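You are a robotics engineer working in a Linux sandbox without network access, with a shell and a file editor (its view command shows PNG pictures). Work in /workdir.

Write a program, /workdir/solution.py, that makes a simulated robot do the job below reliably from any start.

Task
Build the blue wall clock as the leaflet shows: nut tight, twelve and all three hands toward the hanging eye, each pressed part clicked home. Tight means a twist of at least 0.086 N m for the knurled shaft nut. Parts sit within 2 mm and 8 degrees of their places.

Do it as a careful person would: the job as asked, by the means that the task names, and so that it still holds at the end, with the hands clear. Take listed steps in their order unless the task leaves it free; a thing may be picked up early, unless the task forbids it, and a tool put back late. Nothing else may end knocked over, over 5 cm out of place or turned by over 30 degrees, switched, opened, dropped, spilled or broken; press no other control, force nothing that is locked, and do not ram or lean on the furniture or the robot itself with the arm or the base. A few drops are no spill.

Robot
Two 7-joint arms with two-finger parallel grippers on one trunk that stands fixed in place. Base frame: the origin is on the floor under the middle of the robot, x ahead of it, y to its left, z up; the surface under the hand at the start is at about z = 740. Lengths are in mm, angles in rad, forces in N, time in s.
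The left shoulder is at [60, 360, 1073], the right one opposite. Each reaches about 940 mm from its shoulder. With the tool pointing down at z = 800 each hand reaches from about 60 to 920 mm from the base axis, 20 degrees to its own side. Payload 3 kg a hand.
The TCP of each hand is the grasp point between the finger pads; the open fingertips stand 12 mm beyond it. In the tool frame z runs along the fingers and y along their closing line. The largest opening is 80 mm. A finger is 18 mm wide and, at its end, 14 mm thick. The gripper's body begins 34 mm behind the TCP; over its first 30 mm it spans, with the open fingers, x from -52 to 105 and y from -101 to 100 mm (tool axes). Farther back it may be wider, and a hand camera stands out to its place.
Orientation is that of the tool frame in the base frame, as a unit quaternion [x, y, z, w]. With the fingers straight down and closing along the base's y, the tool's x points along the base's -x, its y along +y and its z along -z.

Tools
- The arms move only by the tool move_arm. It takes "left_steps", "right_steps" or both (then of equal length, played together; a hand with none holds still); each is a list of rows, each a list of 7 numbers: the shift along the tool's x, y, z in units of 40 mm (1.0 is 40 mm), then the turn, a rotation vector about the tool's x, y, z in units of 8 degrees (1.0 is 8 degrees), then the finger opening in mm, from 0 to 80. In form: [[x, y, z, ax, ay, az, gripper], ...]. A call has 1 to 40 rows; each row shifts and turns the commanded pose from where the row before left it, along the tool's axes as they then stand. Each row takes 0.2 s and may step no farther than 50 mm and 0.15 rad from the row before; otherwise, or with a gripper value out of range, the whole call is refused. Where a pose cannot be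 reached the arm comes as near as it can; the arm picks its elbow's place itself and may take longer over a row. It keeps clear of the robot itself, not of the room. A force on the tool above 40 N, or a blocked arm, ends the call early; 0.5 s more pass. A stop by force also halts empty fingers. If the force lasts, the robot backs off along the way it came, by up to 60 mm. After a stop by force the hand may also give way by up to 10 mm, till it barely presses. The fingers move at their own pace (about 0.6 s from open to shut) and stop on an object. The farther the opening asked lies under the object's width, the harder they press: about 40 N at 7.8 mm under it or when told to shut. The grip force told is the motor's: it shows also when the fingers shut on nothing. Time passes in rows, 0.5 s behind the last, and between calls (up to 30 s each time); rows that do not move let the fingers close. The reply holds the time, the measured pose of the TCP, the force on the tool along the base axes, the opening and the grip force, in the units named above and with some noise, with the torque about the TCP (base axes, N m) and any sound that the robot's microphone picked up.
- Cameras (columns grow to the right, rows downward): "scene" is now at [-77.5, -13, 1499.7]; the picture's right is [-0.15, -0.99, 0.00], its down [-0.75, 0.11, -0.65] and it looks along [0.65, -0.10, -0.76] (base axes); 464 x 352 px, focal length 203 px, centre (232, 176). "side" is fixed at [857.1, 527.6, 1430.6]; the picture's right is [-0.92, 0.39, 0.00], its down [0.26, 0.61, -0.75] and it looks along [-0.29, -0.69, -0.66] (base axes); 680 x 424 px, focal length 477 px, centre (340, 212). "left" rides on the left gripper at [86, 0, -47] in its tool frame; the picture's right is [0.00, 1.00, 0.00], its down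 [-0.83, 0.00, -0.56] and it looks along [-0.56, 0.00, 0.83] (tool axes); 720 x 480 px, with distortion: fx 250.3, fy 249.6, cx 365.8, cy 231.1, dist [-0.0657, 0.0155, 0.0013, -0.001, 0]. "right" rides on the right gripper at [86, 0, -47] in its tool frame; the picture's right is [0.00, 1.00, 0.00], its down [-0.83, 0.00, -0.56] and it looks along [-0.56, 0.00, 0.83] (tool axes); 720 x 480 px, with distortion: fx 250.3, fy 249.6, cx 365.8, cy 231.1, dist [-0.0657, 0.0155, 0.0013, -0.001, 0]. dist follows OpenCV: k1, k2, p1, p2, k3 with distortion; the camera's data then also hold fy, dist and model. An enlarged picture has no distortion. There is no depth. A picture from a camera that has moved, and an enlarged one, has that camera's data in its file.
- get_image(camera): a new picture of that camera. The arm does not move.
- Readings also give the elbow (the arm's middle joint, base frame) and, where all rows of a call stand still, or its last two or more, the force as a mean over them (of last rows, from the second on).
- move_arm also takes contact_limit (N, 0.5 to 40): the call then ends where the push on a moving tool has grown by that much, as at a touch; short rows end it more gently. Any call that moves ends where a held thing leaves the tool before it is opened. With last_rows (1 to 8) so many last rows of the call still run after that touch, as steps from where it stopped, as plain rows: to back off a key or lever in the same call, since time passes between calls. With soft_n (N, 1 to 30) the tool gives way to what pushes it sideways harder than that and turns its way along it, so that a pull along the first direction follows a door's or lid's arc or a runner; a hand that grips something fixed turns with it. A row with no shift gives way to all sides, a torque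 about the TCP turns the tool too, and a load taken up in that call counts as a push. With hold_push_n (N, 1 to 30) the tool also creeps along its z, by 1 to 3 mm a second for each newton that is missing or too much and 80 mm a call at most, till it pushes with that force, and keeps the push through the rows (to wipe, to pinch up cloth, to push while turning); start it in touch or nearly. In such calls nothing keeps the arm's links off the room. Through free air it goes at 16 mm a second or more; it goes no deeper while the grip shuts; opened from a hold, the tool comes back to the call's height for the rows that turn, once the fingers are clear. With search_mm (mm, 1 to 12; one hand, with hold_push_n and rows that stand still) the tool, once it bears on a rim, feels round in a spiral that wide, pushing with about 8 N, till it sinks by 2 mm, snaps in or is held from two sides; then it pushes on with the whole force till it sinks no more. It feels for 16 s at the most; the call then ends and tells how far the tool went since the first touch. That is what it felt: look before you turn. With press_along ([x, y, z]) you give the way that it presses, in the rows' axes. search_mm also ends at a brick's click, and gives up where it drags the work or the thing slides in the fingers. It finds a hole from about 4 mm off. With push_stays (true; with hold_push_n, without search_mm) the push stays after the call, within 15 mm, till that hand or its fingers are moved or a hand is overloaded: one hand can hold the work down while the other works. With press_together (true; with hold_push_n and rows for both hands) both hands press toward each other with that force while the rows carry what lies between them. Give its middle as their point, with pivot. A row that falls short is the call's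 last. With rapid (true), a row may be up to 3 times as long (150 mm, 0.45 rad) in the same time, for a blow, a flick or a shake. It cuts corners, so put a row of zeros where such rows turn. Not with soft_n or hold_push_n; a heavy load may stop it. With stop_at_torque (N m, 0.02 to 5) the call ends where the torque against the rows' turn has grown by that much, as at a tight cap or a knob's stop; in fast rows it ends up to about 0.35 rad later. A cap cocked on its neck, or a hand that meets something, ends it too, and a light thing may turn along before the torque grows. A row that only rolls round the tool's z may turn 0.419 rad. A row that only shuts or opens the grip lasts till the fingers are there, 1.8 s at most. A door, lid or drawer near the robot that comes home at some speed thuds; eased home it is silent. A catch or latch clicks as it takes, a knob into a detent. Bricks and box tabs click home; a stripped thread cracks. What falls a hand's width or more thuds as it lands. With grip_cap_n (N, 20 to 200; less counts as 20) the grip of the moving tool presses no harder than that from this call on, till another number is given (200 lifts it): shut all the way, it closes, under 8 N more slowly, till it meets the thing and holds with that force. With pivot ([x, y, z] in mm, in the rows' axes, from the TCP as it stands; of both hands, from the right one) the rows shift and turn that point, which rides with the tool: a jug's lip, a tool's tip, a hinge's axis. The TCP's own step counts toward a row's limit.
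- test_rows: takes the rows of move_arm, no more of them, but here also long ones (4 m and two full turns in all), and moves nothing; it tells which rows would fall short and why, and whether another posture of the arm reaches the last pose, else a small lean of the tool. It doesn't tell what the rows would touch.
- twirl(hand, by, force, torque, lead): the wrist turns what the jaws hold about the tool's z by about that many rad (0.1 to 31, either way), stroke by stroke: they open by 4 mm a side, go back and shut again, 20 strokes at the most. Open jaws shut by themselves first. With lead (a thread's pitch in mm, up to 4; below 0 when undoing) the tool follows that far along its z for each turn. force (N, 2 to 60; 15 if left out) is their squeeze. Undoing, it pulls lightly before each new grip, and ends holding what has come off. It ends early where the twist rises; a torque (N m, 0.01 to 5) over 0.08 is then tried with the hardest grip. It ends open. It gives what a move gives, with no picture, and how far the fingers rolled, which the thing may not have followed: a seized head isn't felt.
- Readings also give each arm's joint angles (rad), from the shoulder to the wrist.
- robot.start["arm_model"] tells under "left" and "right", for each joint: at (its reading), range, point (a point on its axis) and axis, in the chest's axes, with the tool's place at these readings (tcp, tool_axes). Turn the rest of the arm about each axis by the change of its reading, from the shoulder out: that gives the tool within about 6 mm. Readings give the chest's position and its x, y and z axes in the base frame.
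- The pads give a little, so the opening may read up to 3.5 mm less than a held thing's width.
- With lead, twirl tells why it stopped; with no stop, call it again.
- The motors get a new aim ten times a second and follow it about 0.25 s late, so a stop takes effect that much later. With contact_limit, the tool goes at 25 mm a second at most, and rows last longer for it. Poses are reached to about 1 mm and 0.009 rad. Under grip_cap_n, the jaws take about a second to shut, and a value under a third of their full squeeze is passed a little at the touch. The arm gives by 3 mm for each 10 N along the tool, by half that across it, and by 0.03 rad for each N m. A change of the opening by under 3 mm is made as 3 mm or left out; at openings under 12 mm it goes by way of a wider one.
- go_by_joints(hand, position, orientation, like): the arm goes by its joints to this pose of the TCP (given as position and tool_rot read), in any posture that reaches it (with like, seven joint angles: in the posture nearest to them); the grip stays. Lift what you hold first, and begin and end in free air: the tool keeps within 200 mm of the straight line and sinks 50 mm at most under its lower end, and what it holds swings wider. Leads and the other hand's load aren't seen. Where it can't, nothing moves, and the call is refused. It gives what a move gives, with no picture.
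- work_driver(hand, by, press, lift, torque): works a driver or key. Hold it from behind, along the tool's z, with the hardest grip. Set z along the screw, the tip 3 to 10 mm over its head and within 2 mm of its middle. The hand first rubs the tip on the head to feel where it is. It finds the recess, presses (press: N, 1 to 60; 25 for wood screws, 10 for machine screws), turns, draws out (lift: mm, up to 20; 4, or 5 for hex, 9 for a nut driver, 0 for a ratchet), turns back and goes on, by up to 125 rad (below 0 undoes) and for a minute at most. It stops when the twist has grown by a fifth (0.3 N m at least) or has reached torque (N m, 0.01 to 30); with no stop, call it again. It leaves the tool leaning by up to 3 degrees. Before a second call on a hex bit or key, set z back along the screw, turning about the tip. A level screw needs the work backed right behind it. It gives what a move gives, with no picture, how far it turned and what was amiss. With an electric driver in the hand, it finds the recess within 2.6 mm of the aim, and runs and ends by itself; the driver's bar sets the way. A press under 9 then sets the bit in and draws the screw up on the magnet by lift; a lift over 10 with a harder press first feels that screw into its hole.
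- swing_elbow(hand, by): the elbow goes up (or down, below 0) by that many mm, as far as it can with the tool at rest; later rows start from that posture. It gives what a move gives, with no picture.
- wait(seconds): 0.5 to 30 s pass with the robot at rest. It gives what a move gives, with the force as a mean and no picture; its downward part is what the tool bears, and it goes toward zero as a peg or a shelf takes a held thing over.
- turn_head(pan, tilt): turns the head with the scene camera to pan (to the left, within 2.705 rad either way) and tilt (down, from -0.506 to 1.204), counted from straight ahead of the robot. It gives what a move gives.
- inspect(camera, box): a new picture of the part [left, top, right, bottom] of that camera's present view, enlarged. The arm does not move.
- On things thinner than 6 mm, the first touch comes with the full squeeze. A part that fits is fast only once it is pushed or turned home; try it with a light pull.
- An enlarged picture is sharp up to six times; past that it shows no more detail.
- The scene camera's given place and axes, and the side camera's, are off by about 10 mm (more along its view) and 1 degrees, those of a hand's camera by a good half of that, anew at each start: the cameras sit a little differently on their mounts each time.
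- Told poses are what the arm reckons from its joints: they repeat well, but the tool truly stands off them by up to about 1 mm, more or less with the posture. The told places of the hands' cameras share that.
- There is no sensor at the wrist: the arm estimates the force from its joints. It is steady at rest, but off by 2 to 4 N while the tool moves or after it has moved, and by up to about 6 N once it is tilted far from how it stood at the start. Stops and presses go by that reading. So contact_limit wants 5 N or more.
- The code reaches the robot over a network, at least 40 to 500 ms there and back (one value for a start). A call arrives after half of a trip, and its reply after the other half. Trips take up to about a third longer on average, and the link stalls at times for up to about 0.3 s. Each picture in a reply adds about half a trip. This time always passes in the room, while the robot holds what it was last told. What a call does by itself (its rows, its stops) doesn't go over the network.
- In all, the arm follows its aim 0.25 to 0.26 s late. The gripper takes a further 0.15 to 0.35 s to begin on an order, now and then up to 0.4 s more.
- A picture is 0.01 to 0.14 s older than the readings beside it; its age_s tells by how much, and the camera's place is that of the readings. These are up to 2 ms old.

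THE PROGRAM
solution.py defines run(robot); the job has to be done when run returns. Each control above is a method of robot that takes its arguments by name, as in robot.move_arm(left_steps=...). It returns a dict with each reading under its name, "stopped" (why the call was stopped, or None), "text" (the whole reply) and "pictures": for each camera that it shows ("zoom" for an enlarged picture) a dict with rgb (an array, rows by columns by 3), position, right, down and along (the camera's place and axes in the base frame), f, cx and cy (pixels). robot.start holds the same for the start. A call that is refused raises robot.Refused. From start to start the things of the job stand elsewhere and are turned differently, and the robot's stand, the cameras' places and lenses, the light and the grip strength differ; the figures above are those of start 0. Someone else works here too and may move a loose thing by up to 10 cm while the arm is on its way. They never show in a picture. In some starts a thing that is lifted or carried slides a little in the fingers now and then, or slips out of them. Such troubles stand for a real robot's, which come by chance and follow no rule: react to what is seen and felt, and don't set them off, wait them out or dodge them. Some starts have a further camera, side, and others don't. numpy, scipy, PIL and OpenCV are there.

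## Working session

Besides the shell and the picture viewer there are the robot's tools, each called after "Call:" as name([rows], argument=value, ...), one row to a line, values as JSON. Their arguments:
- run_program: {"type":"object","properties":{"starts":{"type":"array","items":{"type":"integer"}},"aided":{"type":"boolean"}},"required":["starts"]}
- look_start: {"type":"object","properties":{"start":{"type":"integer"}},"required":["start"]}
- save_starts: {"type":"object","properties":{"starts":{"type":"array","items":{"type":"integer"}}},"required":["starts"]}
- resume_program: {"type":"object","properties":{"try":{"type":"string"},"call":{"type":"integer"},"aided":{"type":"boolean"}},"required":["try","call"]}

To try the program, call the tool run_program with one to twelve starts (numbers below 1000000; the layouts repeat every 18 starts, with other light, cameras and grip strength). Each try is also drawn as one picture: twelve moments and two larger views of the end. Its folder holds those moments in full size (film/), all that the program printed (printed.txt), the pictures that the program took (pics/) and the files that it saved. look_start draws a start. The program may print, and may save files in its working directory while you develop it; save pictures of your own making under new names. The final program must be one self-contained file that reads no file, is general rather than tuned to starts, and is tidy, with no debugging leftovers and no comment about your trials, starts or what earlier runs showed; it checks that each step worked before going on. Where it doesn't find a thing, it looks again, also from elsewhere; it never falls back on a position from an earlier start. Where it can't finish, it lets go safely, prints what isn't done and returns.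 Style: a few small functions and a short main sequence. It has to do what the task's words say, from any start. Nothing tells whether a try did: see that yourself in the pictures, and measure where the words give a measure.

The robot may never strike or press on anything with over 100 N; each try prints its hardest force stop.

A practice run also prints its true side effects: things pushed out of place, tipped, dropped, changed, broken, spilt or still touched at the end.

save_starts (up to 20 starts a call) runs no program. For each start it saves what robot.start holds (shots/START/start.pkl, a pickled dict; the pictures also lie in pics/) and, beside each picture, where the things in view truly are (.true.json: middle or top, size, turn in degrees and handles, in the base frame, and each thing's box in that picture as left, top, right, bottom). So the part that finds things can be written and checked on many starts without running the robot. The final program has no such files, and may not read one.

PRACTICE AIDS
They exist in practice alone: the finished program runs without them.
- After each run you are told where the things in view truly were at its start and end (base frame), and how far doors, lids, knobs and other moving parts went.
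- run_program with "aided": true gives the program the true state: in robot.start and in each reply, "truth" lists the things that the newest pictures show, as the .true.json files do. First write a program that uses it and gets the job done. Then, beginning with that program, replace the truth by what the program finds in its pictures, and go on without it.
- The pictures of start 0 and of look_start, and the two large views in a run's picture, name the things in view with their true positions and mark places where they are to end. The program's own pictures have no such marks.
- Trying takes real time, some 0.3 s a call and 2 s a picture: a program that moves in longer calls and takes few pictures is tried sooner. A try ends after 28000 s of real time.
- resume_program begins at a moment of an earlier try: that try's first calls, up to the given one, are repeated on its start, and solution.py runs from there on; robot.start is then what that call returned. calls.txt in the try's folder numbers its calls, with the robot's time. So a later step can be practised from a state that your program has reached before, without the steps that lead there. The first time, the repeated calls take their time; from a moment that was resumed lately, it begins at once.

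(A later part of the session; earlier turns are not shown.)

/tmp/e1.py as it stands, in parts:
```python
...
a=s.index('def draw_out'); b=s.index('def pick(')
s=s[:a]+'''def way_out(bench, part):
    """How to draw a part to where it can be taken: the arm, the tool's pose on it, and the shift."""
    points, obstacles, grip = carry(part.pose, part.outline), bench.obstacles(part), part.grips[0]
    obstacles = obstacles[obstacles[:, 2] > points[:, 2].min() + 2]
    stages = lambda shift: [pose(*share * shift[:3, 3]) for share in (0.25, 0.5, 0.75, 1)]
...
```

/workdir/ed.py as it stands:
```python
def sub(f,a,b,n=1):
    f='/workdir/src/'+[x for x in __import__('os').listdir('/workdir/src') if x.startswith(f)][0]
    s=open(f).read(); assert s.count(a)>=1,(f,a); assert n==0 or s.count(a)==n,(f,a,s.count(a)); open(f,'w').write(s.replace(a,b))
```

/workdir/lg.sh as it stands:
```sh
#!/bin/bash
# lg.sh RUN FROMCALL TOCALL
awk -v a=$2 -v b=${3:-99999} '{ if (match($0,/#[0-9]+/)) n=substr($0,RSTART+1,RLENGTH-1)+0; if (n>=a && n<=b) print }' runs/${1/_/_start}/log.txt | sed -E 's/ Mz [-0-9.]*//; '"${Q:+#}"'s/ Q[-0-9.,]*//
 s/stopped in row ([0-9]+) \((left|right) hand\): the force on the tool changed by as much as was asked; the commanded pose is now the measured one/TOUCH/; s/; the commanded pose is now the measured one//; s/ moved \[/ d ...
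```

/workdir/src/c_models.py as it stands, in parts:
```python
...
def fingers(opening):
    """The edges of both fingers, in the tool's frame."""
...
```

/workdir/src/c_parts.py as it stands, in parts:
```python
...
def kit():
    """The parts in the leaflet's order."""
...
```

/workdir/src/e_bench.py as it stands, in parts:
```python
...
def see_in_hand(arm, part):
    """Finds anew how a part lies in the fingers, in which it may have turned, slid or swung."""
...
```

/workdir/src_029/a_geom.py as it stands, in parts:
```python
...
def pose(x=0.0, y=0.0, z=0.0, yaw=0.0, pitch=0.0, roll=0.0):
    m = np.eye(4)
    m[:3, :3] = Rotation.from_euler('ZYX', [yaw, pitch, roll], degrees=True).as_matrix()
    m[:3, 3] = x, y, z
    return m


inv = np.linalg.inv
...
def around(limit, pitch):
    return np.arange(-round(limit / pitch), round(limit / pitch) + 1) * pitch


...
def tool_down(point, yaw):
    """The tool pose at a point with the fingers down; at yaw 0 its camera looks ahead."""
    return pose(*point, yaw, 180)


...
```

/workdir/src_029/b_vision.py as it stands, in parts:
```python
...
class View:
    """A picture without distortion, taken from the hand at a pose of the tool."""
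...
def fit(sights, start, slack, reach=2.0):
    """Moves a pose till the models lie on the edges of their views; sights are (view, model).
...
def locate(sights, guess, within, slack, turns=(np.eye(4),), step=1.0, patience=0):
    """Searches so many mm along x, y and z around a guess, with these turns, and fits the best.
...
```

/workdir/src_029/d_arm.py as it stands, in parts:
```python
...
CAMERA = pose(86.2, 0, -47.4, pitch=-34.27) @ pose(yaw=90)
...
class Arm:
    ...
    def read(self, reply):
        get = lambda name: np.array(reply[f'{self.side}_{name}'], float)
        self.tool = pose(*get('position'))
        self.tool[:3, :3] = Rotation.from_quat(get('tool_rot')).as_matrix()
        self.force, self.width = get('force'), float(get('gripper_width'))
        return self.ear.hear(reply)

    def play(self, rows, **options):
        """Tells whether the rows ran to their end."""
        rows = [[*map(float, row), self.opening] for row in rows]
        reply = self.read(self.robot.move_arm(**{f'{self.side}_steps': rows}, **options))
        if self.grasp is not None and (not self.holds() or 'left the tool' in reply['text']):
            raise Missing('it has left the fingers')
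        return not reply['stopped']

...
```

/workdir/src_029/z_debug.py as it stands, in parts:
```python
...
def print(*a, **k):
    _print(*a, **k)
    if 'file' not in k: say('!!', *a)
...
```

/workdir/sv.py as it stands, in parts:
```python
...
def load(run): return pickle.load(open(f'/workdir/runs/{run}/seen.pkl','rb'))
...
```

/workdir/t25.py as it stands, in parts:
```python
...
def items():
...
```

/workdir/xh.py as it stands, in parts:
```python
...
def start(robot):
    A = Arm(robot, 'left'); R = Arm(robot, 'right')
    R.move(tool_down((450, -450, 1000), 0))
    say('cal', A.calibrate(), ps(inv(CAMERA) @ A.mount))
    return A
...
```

View /tmp/a.png

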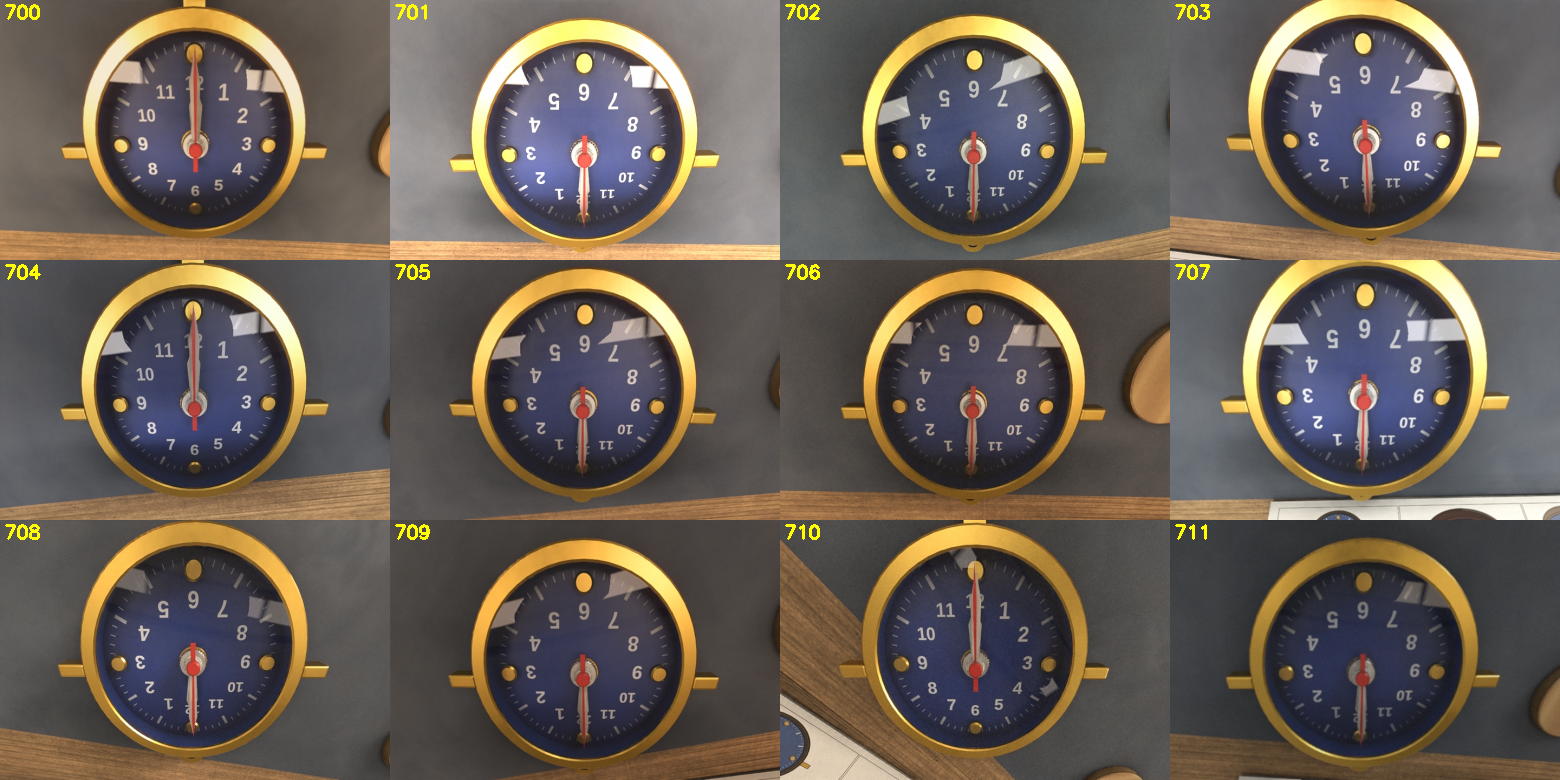

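```bash
cd /workdir; cat > /tmp/m.py <<'EOF'
import sys,cv2,numpy as np,glob
run=sys.argv[1]; cols=int(sys.argv[2]); w=int(sys.argv[3]); ims=[]
for c in sys.argv[4].split(','):
    f=glob.glob(f'/workdir/runs/{run}/pics/{int(c):03d}_*.png')[0]
    im=cv2.resize(cv2.imread(f),(w,w*2//3),interpolation=cv2.INTER_AREA); cv2.putText(im,c,(4,18),0,.6,(0,255,255),2); ims.append(im)
while len(ims)%cols: ims.append(ims[0]*0)
cv2.imwrite('/tmp/a.png',np.vstack([np.hstack(ims[i:i+cols]) for i in range(0,len(ims),cols)]))
EOF
python3 /tmp/m.py 029_start710 4 390 81,83,85,90,93,94,98,105,108,109,114,121,124,125,129,141; sed -n 76,145p runs/029_start710/calls.txt | tr '\n' ';' | sed 's/ move_arm/m/g; s/ inspect/I/g; s/ s/ /g'
```

```text
76 71.3 m;77 71.5 I;78 71.8 I;79 72.2 I;80 77.0 m;81 77.2 I;82 81.9 m;83 82.1 I;84 83.7 m;85 83.9 I;86 85.1 m;87 86.8 m;88 88.9 m;89 90.2 m;90 90.4 I;91 91.8 m;92 96.7 m;93 96.9 I;94 97.2 I;95 98.6 m;96 100.4 m;97 117.7 m;98 117.8 I;99 119.4  wait;100 120.3 m;101 121.2 m;102 122.1 m;103 123.2 m;104 124.7 m;105 124.9 I;106 125.3 I;107 127.1 m;108 127.2 I;109 127.6 I;110 129.0 m;111 129.9 m;112 132.0 m;113 149.3 m;114 149.4 I;115 151.0  wait;116 151.9 m;117 152.8 m;118 153.7 m;119 154.8 m;120 156.3 m;121 156.5 I;122 156.9 I;123 158.7 m;124 158.8 I;125 159.2 I;126 160.6 m;127 162.5 m;128 179.8 m;129 180.0 I;130 181.5  wait;131 182.4 m;132 183.3 m;133 184.2 m;134 185.3 m;135 190.2 m;136 194.2 m;137 195.1 m;138 196.8 m;139 197.9 m;140 202.6 m;141 202.8 I;142 207.5 m;143 207.7 I;144 209.2  wait;145 210.1 m;Traceback (most recent call last):
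  File "/tmp/m.py", line 4, in <module>
    f=glob.glob(f'/workdir/runs/{run}/pics/{int(c):03d}_*.png')[0]
      ~~~~~~~~~~~~~~~~~~~~~~~~~~~~~~~~~~~~~~~~~~~~~~~~~~~~~~~~~^^^
IndexError: list index out of range
```

View /tmp/a.png

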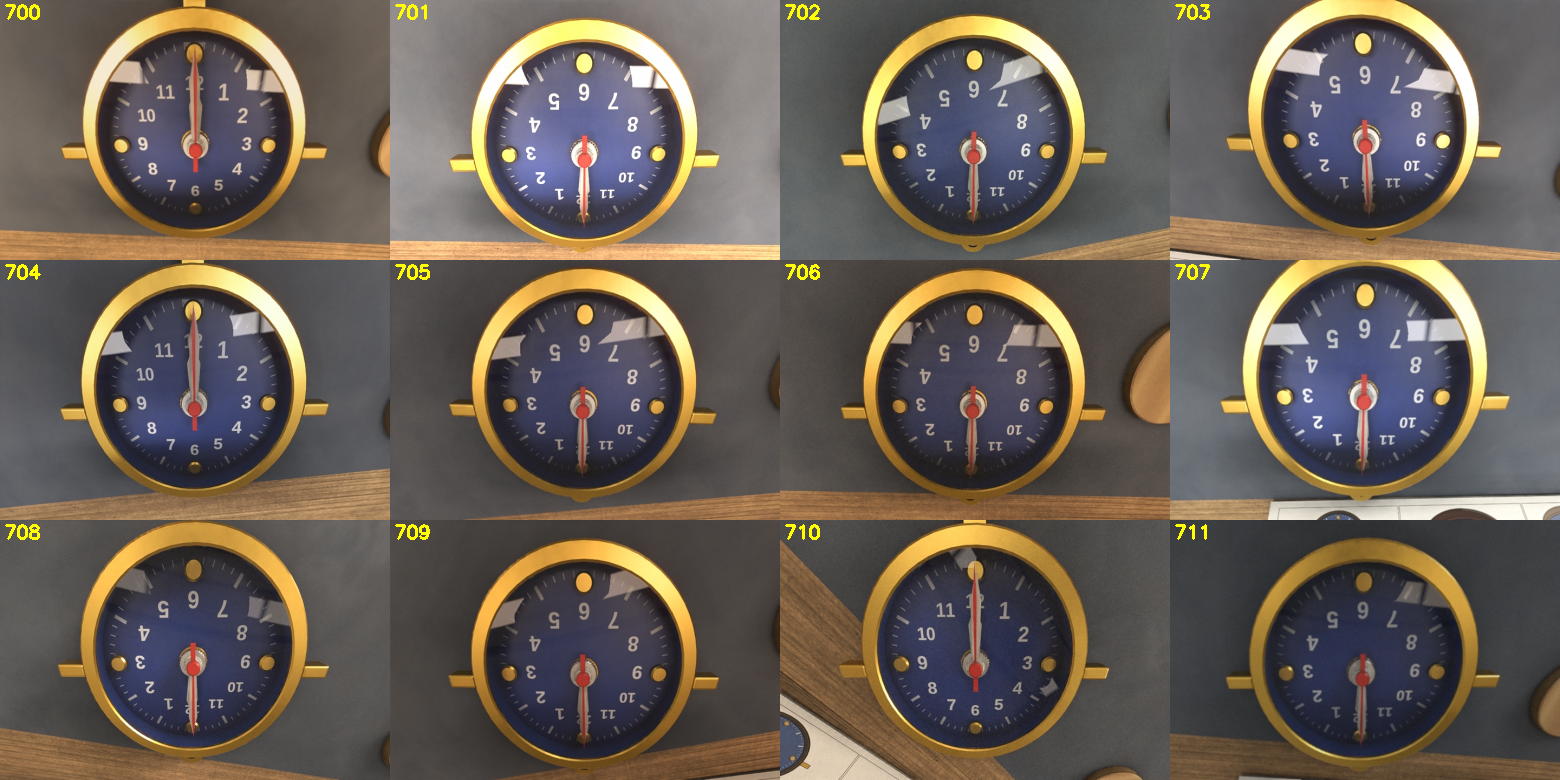

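```bash
cd /workdir; cat > /tmp/m.py <<'EOF'
import sys,cv2,numpy as np,glob,os
run=sys.argv[1]; cols=int(sys.argv[2]); w=int(sys.argv[3]); ims=[]
calls=[int(l.split()[0]) for l in open(f'/workdir/runs/{run}/calls.txt') if 'inspect' in l]
fs=sorted(glob.glob(f'/workdir/runs/{run}/pics/*_zoom.png'),key=lambda f:int(os.path.basename(f).split('_')[0]))
assert len(fs)==len(calls),(len(fs),len(calls))
by=dict(zip(calls,fs))
for c in sys.argv[4].split(','):
    im=cv2.resize(cv2.imread(by[int(c)]),(w,w*2//3),interpolation=cv2.INTER_AREA); cv2.putText(im,c,(4,18),0,.6,(0,255,255),2); ims.append(im)
while len(ims)%cols: ims.append(ims[0]*0)
cv2.imwrite('/tmp/a.png',np.vstack([np.hstack(ims[i:i+cols]) for i in range(0,len(ims),cols)]))
EOF
python3 /tmp/m.py 029_start710 4 390 81,83,85,90,93,94,98,105,108,109,114,121,124,125,129,141
```

```text
(no output)
```

View /tmp/a.png

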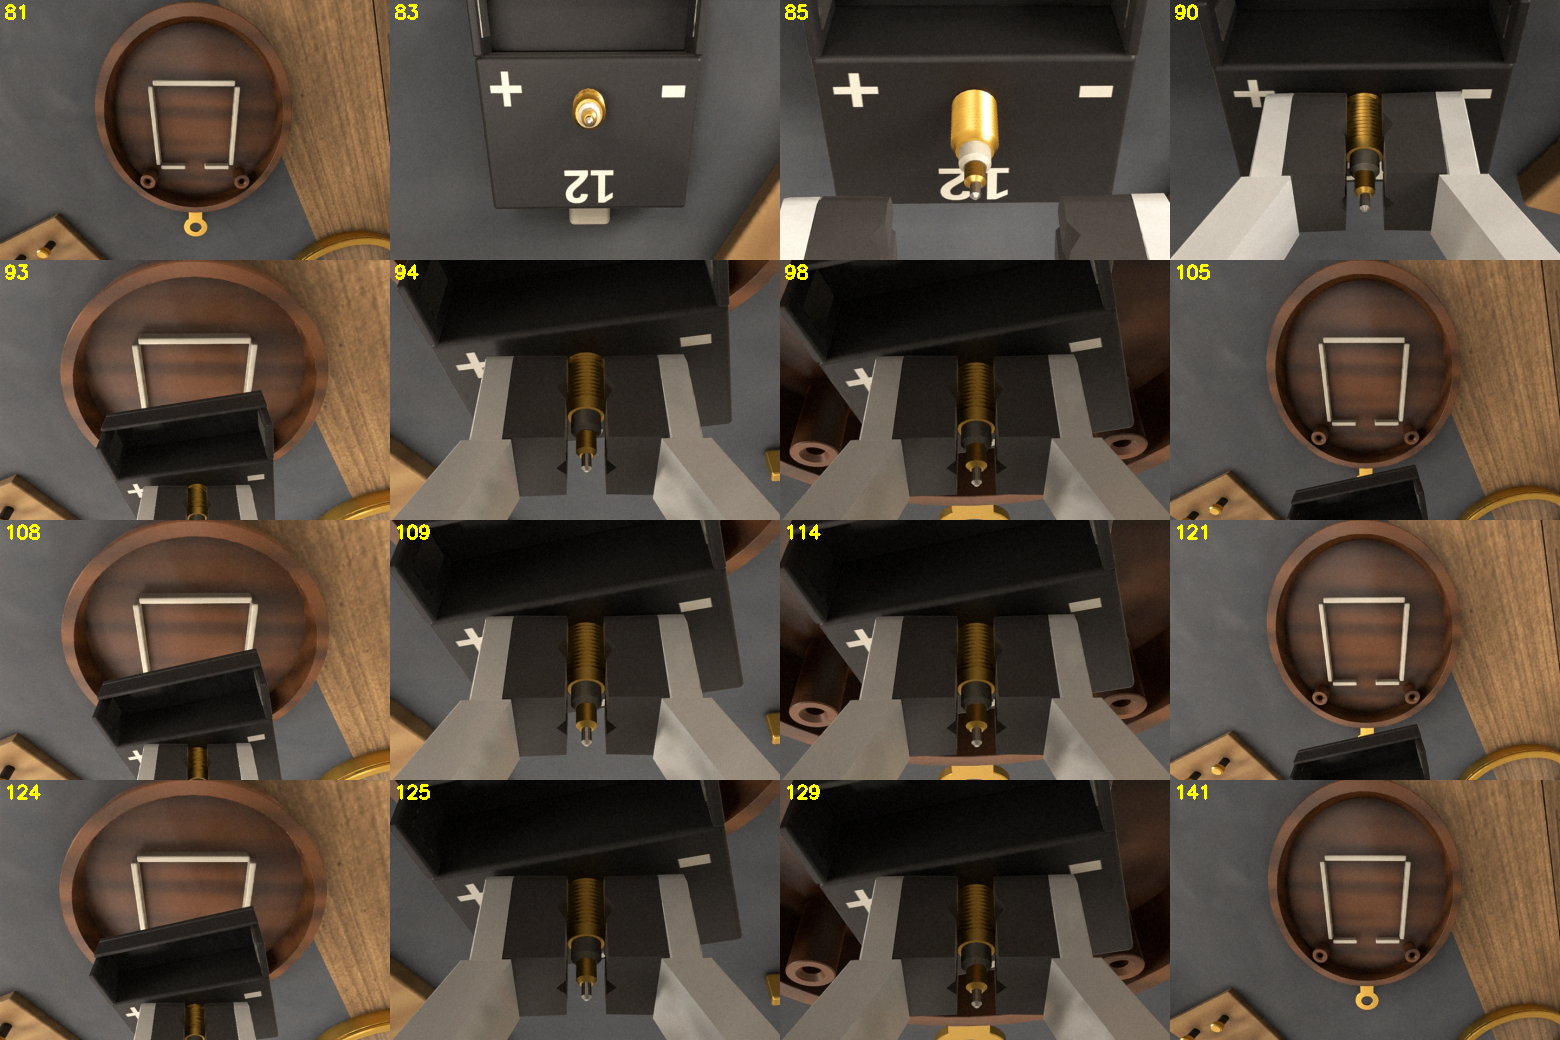

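```bash
cd /workdir; for s in 708 711; do grep -n wait runs/029_start$s/calls.txt | tr '\n' ';'; echo; done; sed -n 600,660p runs/029_start708/calls.txt | tr '\n' ';' | sed 's/ move_arm/m/g; s/ inspect/I/g; s/ s/ /g'; echo; sed -n 575,640p runs/029_start711/calls.txt | tr '\n' ';' | sed 's/ move_arm/m/g; s/ inspect/I/g; s/ s/ /g'
```

```text
78:78 76.2 s wait;617:617 770.1 s wait;
615:615 901.2 s wait;715:715 1073.8 s wait;
600 751.9 m;601 752.8 m;602 753.8 m;603 754.8 m;604 755.0 I;605 755.4 I;606 757.0 m;607 757.2 I;608 759.6 m;609 759.8 I;610 761.5 m;611 761.6 I;612 762.7 m;613 763.6 m;614 765.3 m;615 767.4 m;616 768.7 m;617 770.1  wait;618 771.0 m;619 772.7 m;620 773.7 m;621 776.8 m;622 777.0 I;623 779.4 m;624 779.6 I;625 781.2 m;626 781.4 I;627 782.5 m;628 783.4 m;629 784.2 m;630 785.9 m;631 788.0 m;632 789.3 m;633 789.5 I;634 791.0 m;635 794.0 m;636 794.2 I;637 794.5 I;638 795.7 m;639 796.6 m;640 797.4 m;641 814.9 m;642 815.1 I;643 816.2 m;644 817.1 m;645 818.0 m;646 818.9 m;647 819.8 m;648 820.7 m;649 822.2 m;650 823.9 m;651 824.1 I;652 824.4 I;653 826.0 m;654 826.2 I;655 829.3 m;656 829.4 I;657 831.2 m;658 831.4 I;659 832.4 m;660 834.1 m;
575 847.1 m;576 848.3 m;577 850.5 m;578 851.6 m;579 853.3 m;580 854.6 m;581 855.0 I;582 855.7 I;583 857.9 m;584 858.3 I;585 859.0 I;586 860.5 m;587 860.9 I;588 863.1 m;589 864.1 m;590 865.3 m;591 868.6 m;592 869.7 m;593 870.8 m;594 871.9 m;595 873.1 m;596 874.1 m;597 875.4 m;598 875.9 I;599 876.5 I;600 879.5 m;601 879.8 I;602 880.5 I;603 885.1 m;604 885.5 I;605 888.1 m;606 888.5 I;607 890.5 m;608 890.9 I;609 892.3 m;610 893.5 m;611 894.6 m;612 896.5 m;613 898.2 m;614 899.7 m;615 901.2  wait;616 902.4 m;617 904.3 m;618 905.6 m;619 908.2 m;620 908.5 I;621 911.2 m;622 911.7 I;623 913.6 m;624 914.0 I;625 915.3 m;626 916.4 m;627 917.6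 m;628 919.4 m;629 921.8 m;630 923.3 m;631 923.7 I;632 925.5 m;633 928.1 m;634 928.5 I;635 929.2 I;636 930.5 m;637 933.2 m;638 933.6 I;639 935.0 m;640 936.0 m;
```

```bash
cd /workdir; python3 /tmp/m.py 029_start708 4 390 609,611,624,626,633,637,642,652; cp /tmp/a.png /tmp/a1.png; python3 /tmp/m.py 029_start711 4 390 606,608,622,624,631,635,638,620; python3 -c "
import cv2,numpy as np; cv2.imwrite('/tmp/a.png',np.vstack([cv2.imread('/tmp/a1.png'),cv2.imread('/tmp/a.png')]))"; grep -h -B1 "grabbed" runs/025_start3*/log.txt | grep -E "w(9|10|11)\.[0-9]/0" | sed -E 's/.* w([0-9.]+)\/0 g([0-9]+).*/\1 \2/' | sort -n | uniq -c | tr '\n' ';'
```

```text
      1 9.0 32;      4 9.0 38;      2 9.0 42;      1 9.0 45;      3 9.0 47;      1 9.1 31;      1 9.1 47;      1 9.2 29;      1 9.2 30;      2 9.2 39;      1 9.2 45;      1 9.2 46;      1 9.3 33;      1 9.3 38;      1 9.3 42;      1 9.3 47;      4 9.4 31;      2 9.4 33;      1 9.4 34;      5 9.4 42;      2 9.4 46;      1 9.4 47;      2 9.4 48;      2 9.5 45;      1 9.6 39;      1 9.6 42;      3 9.6 47;      2 9.8 29;      2 9.8 30;      1 10.4 39;      1 10.4 45;      2 10.4 48;      1 10.5 29;      1 10.5 33;      1 10.5 38;      2 10.5 42;      2 10.5 47;      1 10.6 31;      1 10.8 29;
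```

View /tmp/a.png

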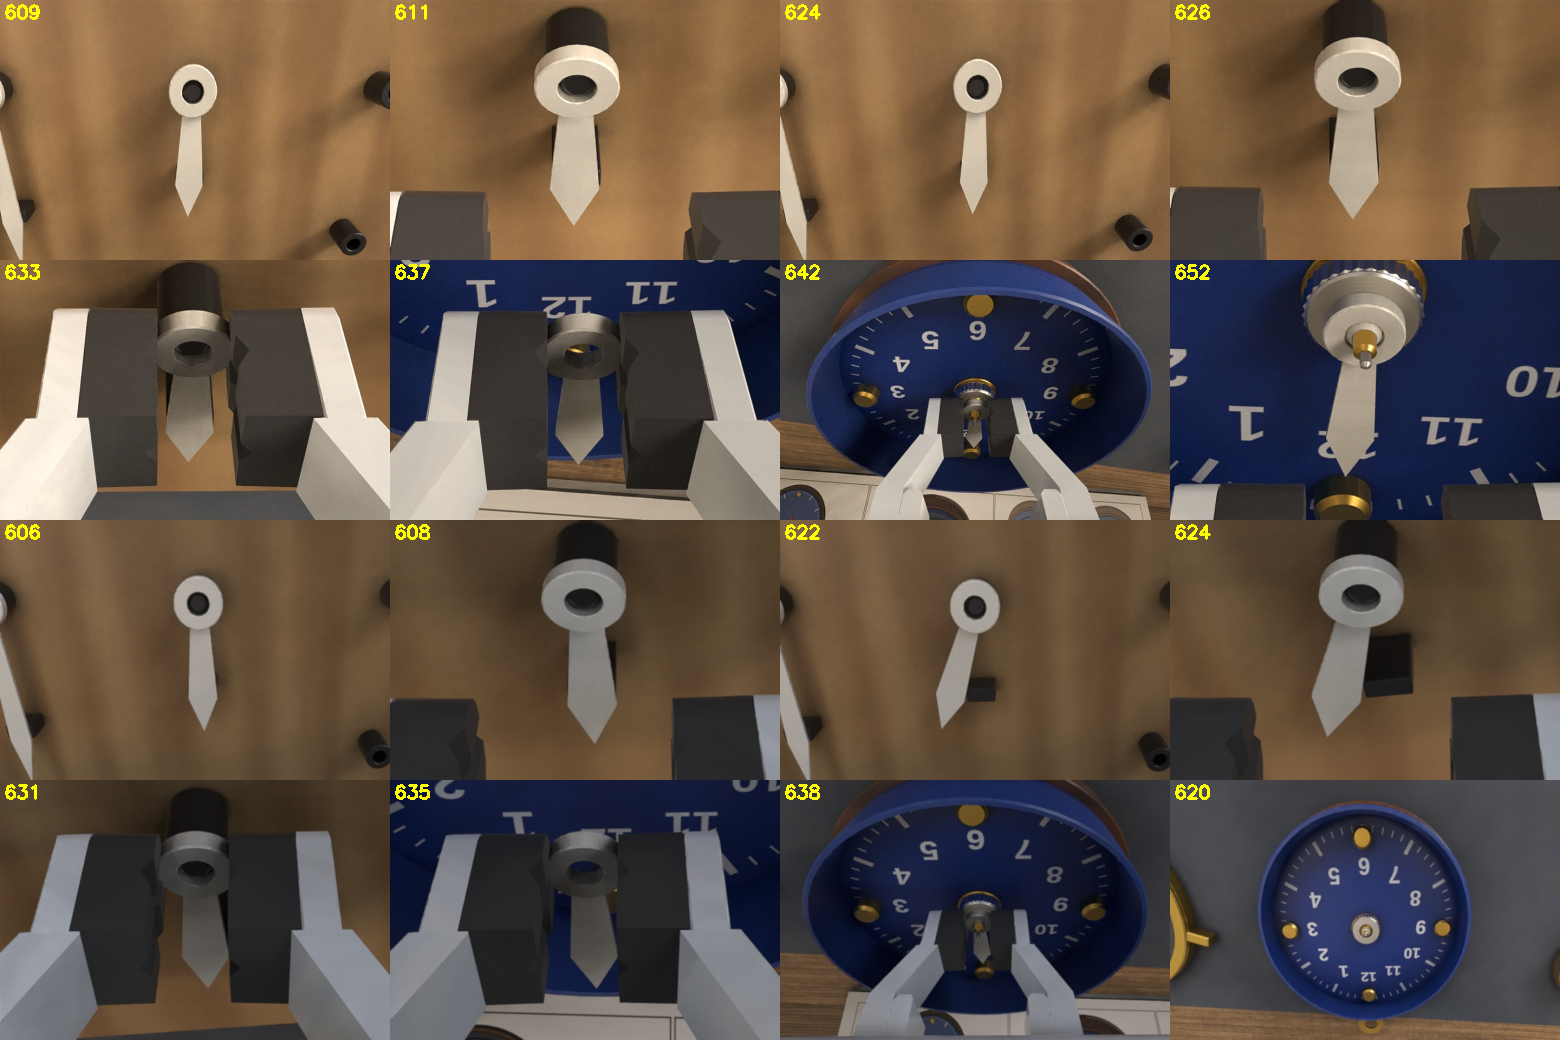

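```bash
cd /workdir; python3 - <<'EOF'
import glob,re,collections
W=collections.defaultdict(list)
for f in sorted(glob.glob('runs/02[3-8]_start*/log.txt')):
    L=open(f).read().split('\n'); cur=None; n=0
    for i,l in enumerate(L):
        m=re.match(r'==== #\d+ build_in (.*) clock',l)
        if m: cur=m.group(1); n=0
        if re.match(r'==== #\d+ grab ',l) and cur and cur in l: n+=1; first=(n==1)
        if (l.startswith('   grabbed') or 'did not close' in l) and cur and n==1 and first:
            first=False
            k=[x for x in L[i-4:i] if x.startswith('  #')]
            if not k: continue
            w=float(re.search(r' w([0-9.]+)/',k[-1]).group(1)); g=re.search(r' g(\d+)',k[-1]).group(1)
            W[re.sub(' at .*','',cur)].append(w)
            if 'did not' in l: print(f,cur,w,g,k[-1][:90])
import numpy as np
for k,v in W.items(): print(k,len(v),np.percentile(v,[0,3,10,50,90,97,100]).round(1))
EOF
```

```text
runs/023_start7/log.txt bezel 0.0 26   #963 t1246.3 r [586.80 -276.90 755.60 | 54.2 -0.2 -0.2] w0.0/0 g26 F -1.0 -0.5 1.9 Mz 0.
runs/023_start8/log.txt bezel 0.0 32   #1278 t1914.4 r [742.80 -188.70 754.50 | 92.1 -0.2 -0.2] w0.0/0 g32 F -0.3 -0.1 0.6 Mz 0
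runs/027_start504/log.txt short hand 0.0 31   #663 t819.9 r [528.40 -224.90 774.00 | 11.4 -0.1 0.1] w0.0/0 g31 F 1.1 -0.9 0.7 Mz -0.12
runs/028_start609/log.txt long hand 0.0 35   #1176 t1757.4 r [454.00 -273.00 771.90 | 11.8 -0.1 0.3] w0.0/0 g35 F 0.8 1.7 0.9 Mz 0.08
movement 69 [6.5 6.5 6.6 6.7 6.8 6.8 6.9]
battery 69 [11.8 12.  12.6 12.8 49.  49.1 49.2]
rubber washer 70 [20.6 20.6 20.7 21.  21.3 21.4 21.5]
dial 61 [1.  1.  1.1 1.2 1.3 1.4 1.4]
brass washer 62 [18.6 18.6 18.7 18.9 19.2 19.2 19.4]
nut 60 [16.3 16.4 16.5 16.7 17.  17.  17.1]
stud 214 [1.1 8.6 8.8 9.3 9.6 9.7 9.8]
short hand 52 [ 0.  10.3 10.4 10.5 10.6 10.6 10.7]
long hand 47 [0.  8.7 8.8 9.  9.2 9.2 9.2]
sweep hand 49 [1.2 7.1 7.3 7.5 7.7 7.7 7.8]
bezel 50 [0.  3.4 7.4 7.6 7.7 7.8 7.8]
```

```bash
cd /workdir; W=170 ./lg.sh 027_504 650 680; python3 - <<'EOF'
import glob,re,collections
import numpy as np
# height of the TCP at first grips of the hands, and the seen height
D=collections.defaultdict(list)
for f in sorted(glob.glob('runs/02[5-8]_start*/log.txt')):
    L=open(f).read().split('\n'); cur=None; n=0
    for i,l in enumerate(L):
        m=re.match(r'==== #\d+ build_in (.*) clock',l)
        if m: cur=m.group(1); n=0
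        if re.match(r'==== #\d+ grab ',l) and cur and cur in l: n+=1; first=(n==1)
        if (l.startswith('   grabbed') or 'did not close' in l) and cur and n==1 and first:
            first=False
            k=[x for x in L[i-4:i] if x.startswith('  #')]
            if not k: continue
            z=float(re.search(r'\[\S+ \S+ (\S+) ',k[-1]).group(1))
            zs=float(re.search(r'\[\S+ \S+ (\S+) ',l).group(1)) if 'grabbed' in l else np.nan
            D[re.sub(' at .*','',cur)].append((z,zs))
for k,v in D.items():
    v=np.array(v); print(k,len(v),'tcp',np.percentile(v[:,0],[0,3,10,50,90,97,100]).round(1),'seen',np.nanpercentile(v[:,1],[0,3,10,50,90,97,100]).round(1))
EOF
```

```text
  #650 l [684.1 -63.1 879.4 | -106.0] w15.4/16 g0 F 0.0 -0.6 2.0
see#651 see_clock dial [696.04 -19.31 766.11 | -109.3] q0.78 d[-1.61 0.2 1.07 | 0.3]
see#652 height_in_seat stud at 9 [712.79 28.54 770.87 | -19.3] q0.91 d[-0.03 -0.35 0.26 | -0.0]
   check z 1.91
   owed stud at 9 0
==== #652 build_in short hand clock [696.04 -19.31 740.41 | -109.3]
  #653 l [420.3 521.2 1076.6 | 0.1] w15.4/16 g0 F 1.5 0.8 1.0
  #654 r [736.4 -34.4 879.0 | -19.3] w15.4/16 g0 F 0.3 0.0 -0.2
see#655 see_clock dial [696.35 -19.95 765.02 | -109.4] q0.78 d[0.5 0.5 -1.09 | -0.1]
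==== #655 grab short hand clock [696.35 -19.95 739.32 | -109.4]
  #656 r [596.0 -212.4 833.1 | 11.6] w24.4/24 g0 F -0.6 -0.4 0.0
see#657 sight_up short hand [529.47 -224.11 761.91 | -79.0] q1.0 d[0.54 2.95 0.02 | -0.3]
  #658 r [529.2 -223.9 796.6 | 10.9] w24.4/24 g0 F 0.4 -0.4 0.6
see#659 sight_up short hand [528.65 -224.84 762.15 | -78.9] q0.95 d[0.57 -0.95 0.24 | 0.1]
  #660 r [528.4 -224.8 785.9 | 11.4] w24.4/24 g0 F 0.3 -0.2 0.5
  #661 r [528.3 -225.0 773.2 | 11.4] w24.4/24 g0 F -0.2 -0.3 0.7 contact=8
  #662 r [528.4 -224.9 774.1 | 11.4] w0.0/0 g31 F 1.1 -1.4 -0.3 grip_ca=200.0 | stopped in row 1 (right hand): the force on the tool passed its limit at 40 N (the reading
  #663 r [528.4 -224.9 774.0 | 11.4] w0.0/0 g31 F 1.1 -0.9 0.7
!! short hand: the fingers did not close on it
==== #663 recover short hand clock [696.35 -19.95 739.32 | -109.4]
  #664 r [528.4 -224.9 774.1 | 11.4] w0.0/0 g30 F 1.1 -0.9 0.6 seconds=0.6
  #665 r [528.4 -224.9 774.0 | 11.4] w0.0/0 g31 F 1.1 -0.9 0.5
  #666 r [528.4 -224.9 774.0 | 11.4] w5.9/6 g0 F 1.2 -0.9 0.5
  #667 r [527.9 -224.7 808.8 | 11.4] w5.9/6 g0 F 0.9 0.1 -0.5
   truth [('short clock hand', [544.0, -223.0, 760.0], -76.0, 0), ('long clock hand', [564.0, -275.0, 760.0], -77.0, 0), ('sweep hand', [571.0, -330.0, 761.0], -78.0, 0)]
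  #668 r [737.6 -34.7 879.3 | -19.3] w5.9/6 g0 F 0.2 -0.9 0.4
see#669 see_clock dial [696.68 -19.57 765.16 | -109.4] q0.78 d[-0.46 0.19 0.15 | 0.0]
==== #669 grab short hand clock [696.68 -19.57 739.46 | -109.4]
  #670 r [597.2 -213.7 832.1 | 11.3] w24.0/24 g0 F 1.0 -1.4 -0.1
see#671 sight_up short hand [529.6 -226.44 761.98 | -76.6] q1.0 d[1.75 0.68 -0.23 | 2.2]
  #672 r [530.1 -225.8 797.3 | 13.6] w24.0/24 g0 F 0.8 -0.4 0.7
see#673 sight_up short hand [529.07 -227.03 762.42 | -76.6] q0.97 d[0.45 -0.65 0.44 | 0.1]
  #674 r [529.2 -226.8 784.6 | 13.6] w24.0/24 g0 F -1.2 0.3 -0.1
  #675 r [529.0 -227.0 771.9 | 13.2] w24.0/24 g0 F 1.2 -1.0 0.4 contact=8
  #676 r [528.9 -227.1 771.9 | 13.2] w10.3/0 g45 F 1.1 -1.0 0.5 grip_ca=200.0
  #677 r [528.9 -227.1 771.9 | 13.2] w10.3/0 g46 F 1.1 -0.9 0.5
   grabbed [529.45 -226.94 762.06 | -76.5] cost 1053 right
hand#678 short hand [0.1 0.01 -10.61 | -89.0] q0.82 was [0.55 -0.03 -9.84 | -89.8] free [-1.000e-01  1.000e-02  1.061e+01]
  #679 r [529.0 -226.9 780.8 | 13.2] w10.3/0 g45 F 0.5 0.1 -0.2
==== #679 insert short hand clock [696.68 -19.57 739.46 | -109.4]
  #680 r [696.5 -18.7 811.2 | -20.3] w10.3/0 g45 F -0.1 -0.6 0.9
movement 46 tcp [768.8 769.5 769.6 770.2 771.2 771.7 772.6] seen [739.4 739.5 739.7 740.3 741.3 741.9 742.1]
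battery 45 tcp [755.3 756.1 756.4 758.1 767.9 768.6 769. ] seen [746.9 747.2 747.4 748.3 757.1 757.5 758. ]
rubber washer 46 tcp [764.9 765.4 765.7 766.3 767.  767.3 767.6] seen [758.7 758.9 759.1 759.7 760.4 760.6 761. ]
dial 38 tcp [774.  774.  774.5 775.3 775.9 776.5 777.6] seen [753.1 753.3 753.6 754.2 754.7 755.7 755.8]
brass washer 39 tcp [764.9 765.3 766.  766.8 767.4 767.7 768.1] seen [758.  758.3 759.  759.6 760.3 760.5 760.9]
nut 38 tcp [768.4 768.4 768.9 770.1 771.5 781.7 782.9] seen [758.7 759.1 759.2 759.9 760.9 772.1 773.8]
stud 130 tcp [772.1 772.6 773.1 773.8 774.7 775.4 788. ] seen [763.3 763.6 764.  764.7 765.3 766.  766.8]
short hand 31 tcp [771.  771.2 771.2 772.1 772.9 773.1 774. ] seen [760.4 760.5 760.9 761.4 762.2 762.4 762.5]
long hand 31 tcp [769.3 770.9 771.3 771.8 772.5 773.  773.2] seen [759.1 760.2 760.5 761.3 761.8 762.  762.4]
sweep hand 30 tcp [770.5 770.7 771.1 771.7 773.  773.3 773.4] seen [760.  760.2 760.6 761.3 761.9 762.7 762.9]
bezel 29 tcp [754.6 754.7 755.  756.  757.  757.4 757.6] seen [739.7 740.  740.3 741.1 741.8 742.8 742.8]
```

```bash
cd /workdir; python3 - <<'EOF'
import glob,re,collections
import numpy as np
R=collections.defaultdict(list)
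for f in sorted(glob.glob('runs/02[3-8]_start*/log.txt')):
    T=open(f).read()
    for blk in re.split(r'(?m)^(?===== #\d+ build_in)',T)[1:]:
        name=re.match(r'==== #\d+ build_in (.*) clock',blk).group(1)
        if 'hand' not in name: continue
        g=re.search(r'   grabbed \[\S+ \S+ (\S+) ',blk)
        if not g: continue
        pre=blk[:g.start()]
        if '!!' in pre: continue
        rest=blk[g.end():]
        h=re.findall(r'hand#\d+ .*? \[(\S+) (\S+) (\S+) \|.*?q(\S+) was \[\S+ \S+ (\S+)',rest)
        e=re.search(r'!! (.*)',rest); seg=rest[:e.start()] if e else rest
        if 'INJECT' in seg: continue
        out=(e.group(1).split(': ')[-1][:22] if e else 'ok')+(' push' if '==== ' in seg and re.search(r'==== #\d+ push',seg) else '')
        stop=' 40N' if 'passed its limit' in seg else ''
        R[name].append((-float(h[0][2]),-float(h[0][4]),out+stop,f[5:17]))
for k,v in R.items():
    print(k,len(v),'in-hand',np.percentile([x[0] for x in v],[0,10,50,90,100]).round(2),'planned',np.percentile([x[1] for x in v],[0,10,50,90,100]).round(2))
    print('  ',' '.join('%.1f%s'%(x[0],'' if x[2]=='ok' else '<'+x[2]+' '+x[3][-3:]+'>') for x in sorted(v)))
EOF
```

```text
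short hand 36 in-hand [ 9.25  9.63 10.22 10.76 11.23] planned [ 9.44 10.12 10.54 11.06 12.26]
   9.2 9.4 9.4 9.6 9.7 9.8<it does not point to t 402> 9.9 9.9 9.9 10.0 10.0 10.0 10.0 10.0 10.0 10.1<GAVE UP long hand ther 9/l> 10.1 10.2 10.2 10.3<UPSET FAILED it has le 3/l> 10.3 10.3 10.4 10.4<ok push 403> 10.4 10.4 10.5 10.5 10.5 10.6 10.6 10.7 10.8 11.0 11.2<it has left the finger 305> 11.2<it has left the finger 408>
long hand 34 in-hand [ 9.49 10.1  11.09 11.6  12.  ] planned [ 9.61 10.15 10.6  11.13 11.67]
   9.5 9.9 10.0 10.1<ok push 40N 209> 10.2 10.2 10.3 10.6 10.6 10.7 10.7 10.8<it has left the finger 305> 10.8 10.9 11.0 11.0 11.1 11.1 11.1 11.2 11.2 11.2 11.3 11.3 11.3 11.4 11.4 11.4 11.5 11.6 11.6 11.8 11.8 12.0
sweep hand 37 in-hand [ 9.83 10.47 10.91 11.71 14.32] planned [ 9.98 10.2  10.59 11.19 11.51]
   9.8<ok push 40N 512> 10.2 10.2 10.3 10.6<it is not seen in its  305> 10.6 10.7 10.7 10.7 10.7 10.8 10.8 10.8 10.8 10.8<the clock is not where 8/l> 10.9 10.9 10.9 10.9 10.9 10.9 11.0 11.1 11.2 11.2 11.2 11.3 11.3 11.4 11.6 11.7 11.7 11.7 11.7 11.9 12.1 14.3<it is not seen in its  40N 407>
```

```bash
cd /workdir; python3 - <<'EOF'
import glob,re,collections
N=collections.Counter(); E=collections.defaultdict(list)
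for f in sorted(glob.glob('runs/02[4-8]_start*/log.txt')):
    T=open(f).read()
    for blk in re.split(r'(?m)^(?===== #\d+ build_in)',T)[1:]:
        name=re.sub(' at .*','',re.match(r'==== #\d+ build_in (.*) clock',blk).group(1))
        e=re.search(r'!! (?!The clock is b)(.*)',blk); seg=blk[:e.start()] if e else blk
        if 'INJECT' in seg or e and ('injected' in e.group(1) or 'flip' in e.group(1)): continue
        N[name]+=1
        if e: E[name].append(e.group(1).split(': ')[-1][:30]+' '+f[14:17])
for k in N: print(k,N[k],E[k])
EOF
```

```text
movement 52 ['it is not where it was 198', 'it has left the fingers 210', 'it is not where it was 406', 'it has left the fingers 504', 'it has left the fingers 514']
battery 48 ['it is not where it was 301', 'it has left the fingers 309', 'it is not where it was 411']
rubber washer 44 ['it has left the fingers 310', 'it has left the fingers 604']
dial 48 ['it has left the fingers 213', 'it has left the fingers 215', 'it is not where it was 508']
brass washer 45 ['it has left the fingers 203']
nut 39 ['it slides over the thread, so  605', 'it is not where it was 611', 'it slides over the thread, so  613']
stud 132 ['it has not clicked 204', 'it has not clicked 210', 'it has not clicked 213', 'it has not clicked 214', 'it has not clicked 300', 'the clock is not where it was 300', 'it has not clicked 302', 'it has not clicked 303', 'it has not clicked 304', 'it has not clicked 305', 'it has not clicked 306', 'the clock is not where it was 308', 'the clock is not where it was 308', 'the clock is not where it was 308', 'it has not clicked 309', 'it has not clicked 310', 'it is not where it was 402', 'it did not go in 406', 'it has not clicked 408', 'it has not clicked 411', 'it has not clicked 412', 'it is not where it was 514',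 'it is not where it was 514', 'it is not where it was 514', 'it is not where it was 609']
long hand 30 ['it is not where it was 198', 'it is not where it was 214', 'it is not where it was 215', 'it has left the fingers 305', 'the fingers did not close on i 609']
sweep hand 31 ['it is not where it was 198', 'it is not where it was 214', 'it is not where it was 215', 'it is not seen in its seat 305', 'it is not seen in its seat 407', 'it is not where it was 609']
bezel 30 ['it has left the fingers 411', 'it lies otherwise than thought 508']
short hand 28 ['it has left the fingers 305', 'it does not point to twelve 402', 'it has left the fingers 408', 'the fingers did not close on i 504', 'it is not where it was 609']
```

```bash
cd /workdir; cat > t46.py <<'EOF'
import sys,glob,os,json,time,numpy as np,cv2,types
g={}; exec(''.join(open(f).read() for f in sorted(glob.glob('/workdir/src/[a-f]_*.py'))),g); globals().update({k:v for k,v in g.items() if not k.startswith('__')})
run='029_start710'
calls=[int(l.split()[0]) for l in open(f'/workdir/runs/{run}/calls.txt') if 'inspect' in l]
fs=sorted(glob.glob(f'/workdir/runs/{run}/pics/*_zoom.png'),key=lambda f:int(os.path.basename(f).split('_')[0]))
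by=dict(zip(calls,fs))
def pic(c):
    j=json.load(open(by[c][:-3]+'json')); 
    if c==calls[0]: print(j)
    return dict(rgb=cv2.imread(by[c])[...,::-1],f=j.get('f',j.get('fx')),cx=j['cx'],cy=j['cy'])
pic(calls[0])
sights=[(View(pic(c),np.eye(4),CAMERA),fingers(w)) for c,w in zip(calls[3:6],(16,50,79.9))]
rough,_=locate(sights[1:2],np.eye(4),(14,14,18),(3,3,3,.5,.5,.5),step=2); found,q=fit(sights,rough,(3,3,3,1,1,1),1.5); mount=inv(found)@CAMERA; print('cal',q)
def ps(m):
    r=Rotation.from_matrix(m[:3,:3]).as_euler('ZYX',degrees=True); return '[%.2f %.2f %.2f | %.1f %.1f %.1f]'%(*m[:3,3],*r)
part=kit()[1]
for seq in ((90,94,98,106,109,114,122,125,129),):
    arm=types.SimpleNamespace(tool=np.eye(4),mount=mount,width=6.7,grasp=inv(tool_down((0,0,30),180)))
    for c in seq:
        arm.look=lambda *a: pic(c); t=time.time(); see_in_hand(arm,part)
        q=fit([(View(pic(c),np.eye(4),mount,6.7),part.edges)],arm.grasp,(.01,)*3+(0,)*3,.1)[1]
        print(c,ps(pose(pitch=180)@arm.grasp),'%.2f'%q,'%.1fs'%(time.time()-t))
EOF
python3 t46.py; grep -h "^hand#.* movement" runs/02[5-8]_start*/log.txt | sed -E 's/.* q([0-9.]+) was.*/\1/' | sort -n | awk '{a[NR]=$1} END{print NR, a[1],a[int(NR*.03)],a[int(NR*.1)],a[int(NR*.5)]}'
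```

```text
{'position': [321.0, -58.5, 1118.9], 'right': [-0.0003, 1.0, -0.0014], 'down': [0.8267, 0.001, 0.5627], 'along': [0.5627, -0.001, -0.8267], 'f': 624.7, 'cx': 374.4, 'cy': -42.4, 'age_s': 0.048}
cal 0.8688524590163934
90 [-0.00 0.00 -30.00 | -180.0 0.0 0.0] 0.10 0.2s
94 [-0.00 0.00 -30.00 | -180.0 0.0 0.0] 0.05 0.3s
98 [-0.00 0.00 -30.00 | -180.0 0.0 0.0] 0.04 0.3s
106 [-0.00 0.00 -30.00 | -180.0 0.0 0.0] 0.04 0.2s
109 [-0.00 0.00 -30.00 | -180.0 0.0 0.0] 0.04 0.2s
114 [-0.00 0.00 -30.00 | -180.0 0.0 0.0] 0.04 0.3s
122 [-0.00 0.00 -30.00 | -180.0 0.0 0.0] 0.05 0.2s
125 [-0.00 0.00 -30.00 | -180.0 0.0 0.0] 0.11 0.3s
129 [-0.00 0.00 -30.00 | -180.0 0.0 0.0] 0.07 0.2s
102 0.41 0.59 0.63 0.75
```

```bash
cd /workdir; sed -i 's/tool_down((0,0,30),180)/tool_down((0,0,30),YAW)/; s/^part=kit()\[1\]/part=kit()[1]; YAW=int(sys.argv[1])/' t46.py; for y in 0 90 -90; do python3 t46.py $y | tail -9; done
```

```text
90 [0.18 -0.51 -30.49 | -0.6 -0.6 -1.2] 0.36 0.2s
94 [0.18 -0.51 -30.49 | -0.6 -0.6 -1.2] 0.08 0.2s
98 [0.18 -0.51 -30.49 | -0.6 -0.6 -1.2] 0.08 0.2s
106 [0.18 -0.51 -30.49 | -0.6 -0.6 -1.2] 0.08 0.2s
109 [0.18 -0.51 -30.49 | -0.6 -0.6 -1.2] 0.09 0.3s
114 [0.18 -0.51 -30.49 | -0.6 -0.6 -1.2] 0.12 0.2s
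122 [0.18 -0.51 -30.49 | -0.6 -0.6 -1.2] 0.09 0.3s
125 [0.18 -0.51 -30.49 | -0.6 -0.6 -1.2] 0.05 0.2s
129 [0.18 -0.51 -30.49 | -0.6 -0.6 -1.2] 0.06 0.2s
90 [-0.29 -0.05 -31.03 | -89.9 -0.0 -1.8] 0.74 0.1s
94 [-0.29 -0.05 -31.03 | -89.9 -0.0 -1.8] 0.11 0.2s
98 [-0.29 -0.05 -31.03 | -89.9 -0.0 -1.8] 0.08 0.2s
106 [-0.29 -0.05 -31.03 | -89.9 -0.0 -1.8] 0.04 0.2s
109 [-0.29 -0.05 -31.03 | -89.9 -0.0 -1.8] 0.04 0.2s
114 [-0.29 -0.05 -31.03 | -89.9 -0.0 -1.8] 0.07 0.2s
122 [-0.29 -0.05 -31.03 | -89.9 -0.0 -1.8] 0.03 0.2s
125 [-0.29 -0.05 -31.03 | -89.9 -0.0 -1.8] 0.10 0.2s
129 [-0.29 -0.05 -31.03 | -89.9 -0.0 -1.8] 0.05 0.2s
90 [-0.00 0.00 -30.00 | 90.0 0.0 0.0] 0.06 0.2s
94 [-0.00 0.00 -30.00 | 90.0 0.0 0.0] 0.09 0.2s
98 [-0.00 0.00 -30.00 | 90.0 0.0 0.0] 0.01 0.3s
106 [-0.00 0.00 -30.00 | 90.0 0.0 0.0] 0.03 0.2s
109 [-0.00 0.00 -30.00 | 90.0 0.0 0.0] 0.07 0.3s
114 [-0.00 0.00 -30.00 | 90.0 0.0 0.0] 0.04 0.3s
122 [-0.00 0.00 -30.00 | 90.0 0.0 0.0] 0.04 0.3s
125 [-0.00 0.00 -30.00 | 90.0 0.0 0.0] 0.16 0.3s
129 [-0.00 0.00 -30.00 | 90.0 0.0 0.0] 0.04 0.2s
```

```bash
cd /workdir; cat > /tmp/e.py <<'EOF'
from ed import sub
sub('e_', '''                  for swing in around(15, 3 if part.size < 60 else 1.5) for sag in around(3 * (part.size > 60), 1.5)]
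''', '''                  for swing in around(15, 3 if part.size < 60 else 1.5) for sag in around(3 * (part.size > 60), 1.5)]
        swings += [pose(yaw=turn) for turn in around(24, 3) if turn and part.swivels]
''')
sub('c_p', '''    rolls: bool = False
''', '''    rolls: bool = False
    swivels: bool = False   # it is held by its shaft, about which it may turn far
''')
sub('c_p', "push=((0, 0, 17.5), 13), margin=45, drags=False),", "push=((0, 0, 17.5), 13), margin=45, swivels=True, drags=False),")
EOF
python3 /tmp/e.py; python3 t46.py 90 | tail -9
```

```text
90 [-0.29 -0.05 -31.03 | -89.9 -0.0 -1.8] 0.74 0.1s
94 [-1.16 -0.03 -31.91 | -79.2 0.6 -4.2] 0.74 0.5s
98 [-1.13 -0.01 -29.65 | -74.3 1.1 -4.3] 0.73 0.5s
106 [-0.98 -0.10 -29.72 | -74.8 0.7 -4.2] 0.69 0.1s
109 [-1.03 -0.08 -29.73 | -74.7 0.8 -4.3] 0.71 0.1s
114 [-0.95 -0.04 -29.69 | -74.0 1.1 -4.4] 0.70 0.1s
122 [-0.84 -0.08 -29.71 | -74.4 0.8 -4.2] 0.70 0.1s
125 [-1.04 0.02 -30.76 | -74.5 1.2 -4.3] 0.70 0.1s
129 [-0.62 -0.04 -29.65 | -74.6 1.0 -4.4] 0.70 0.4s
```

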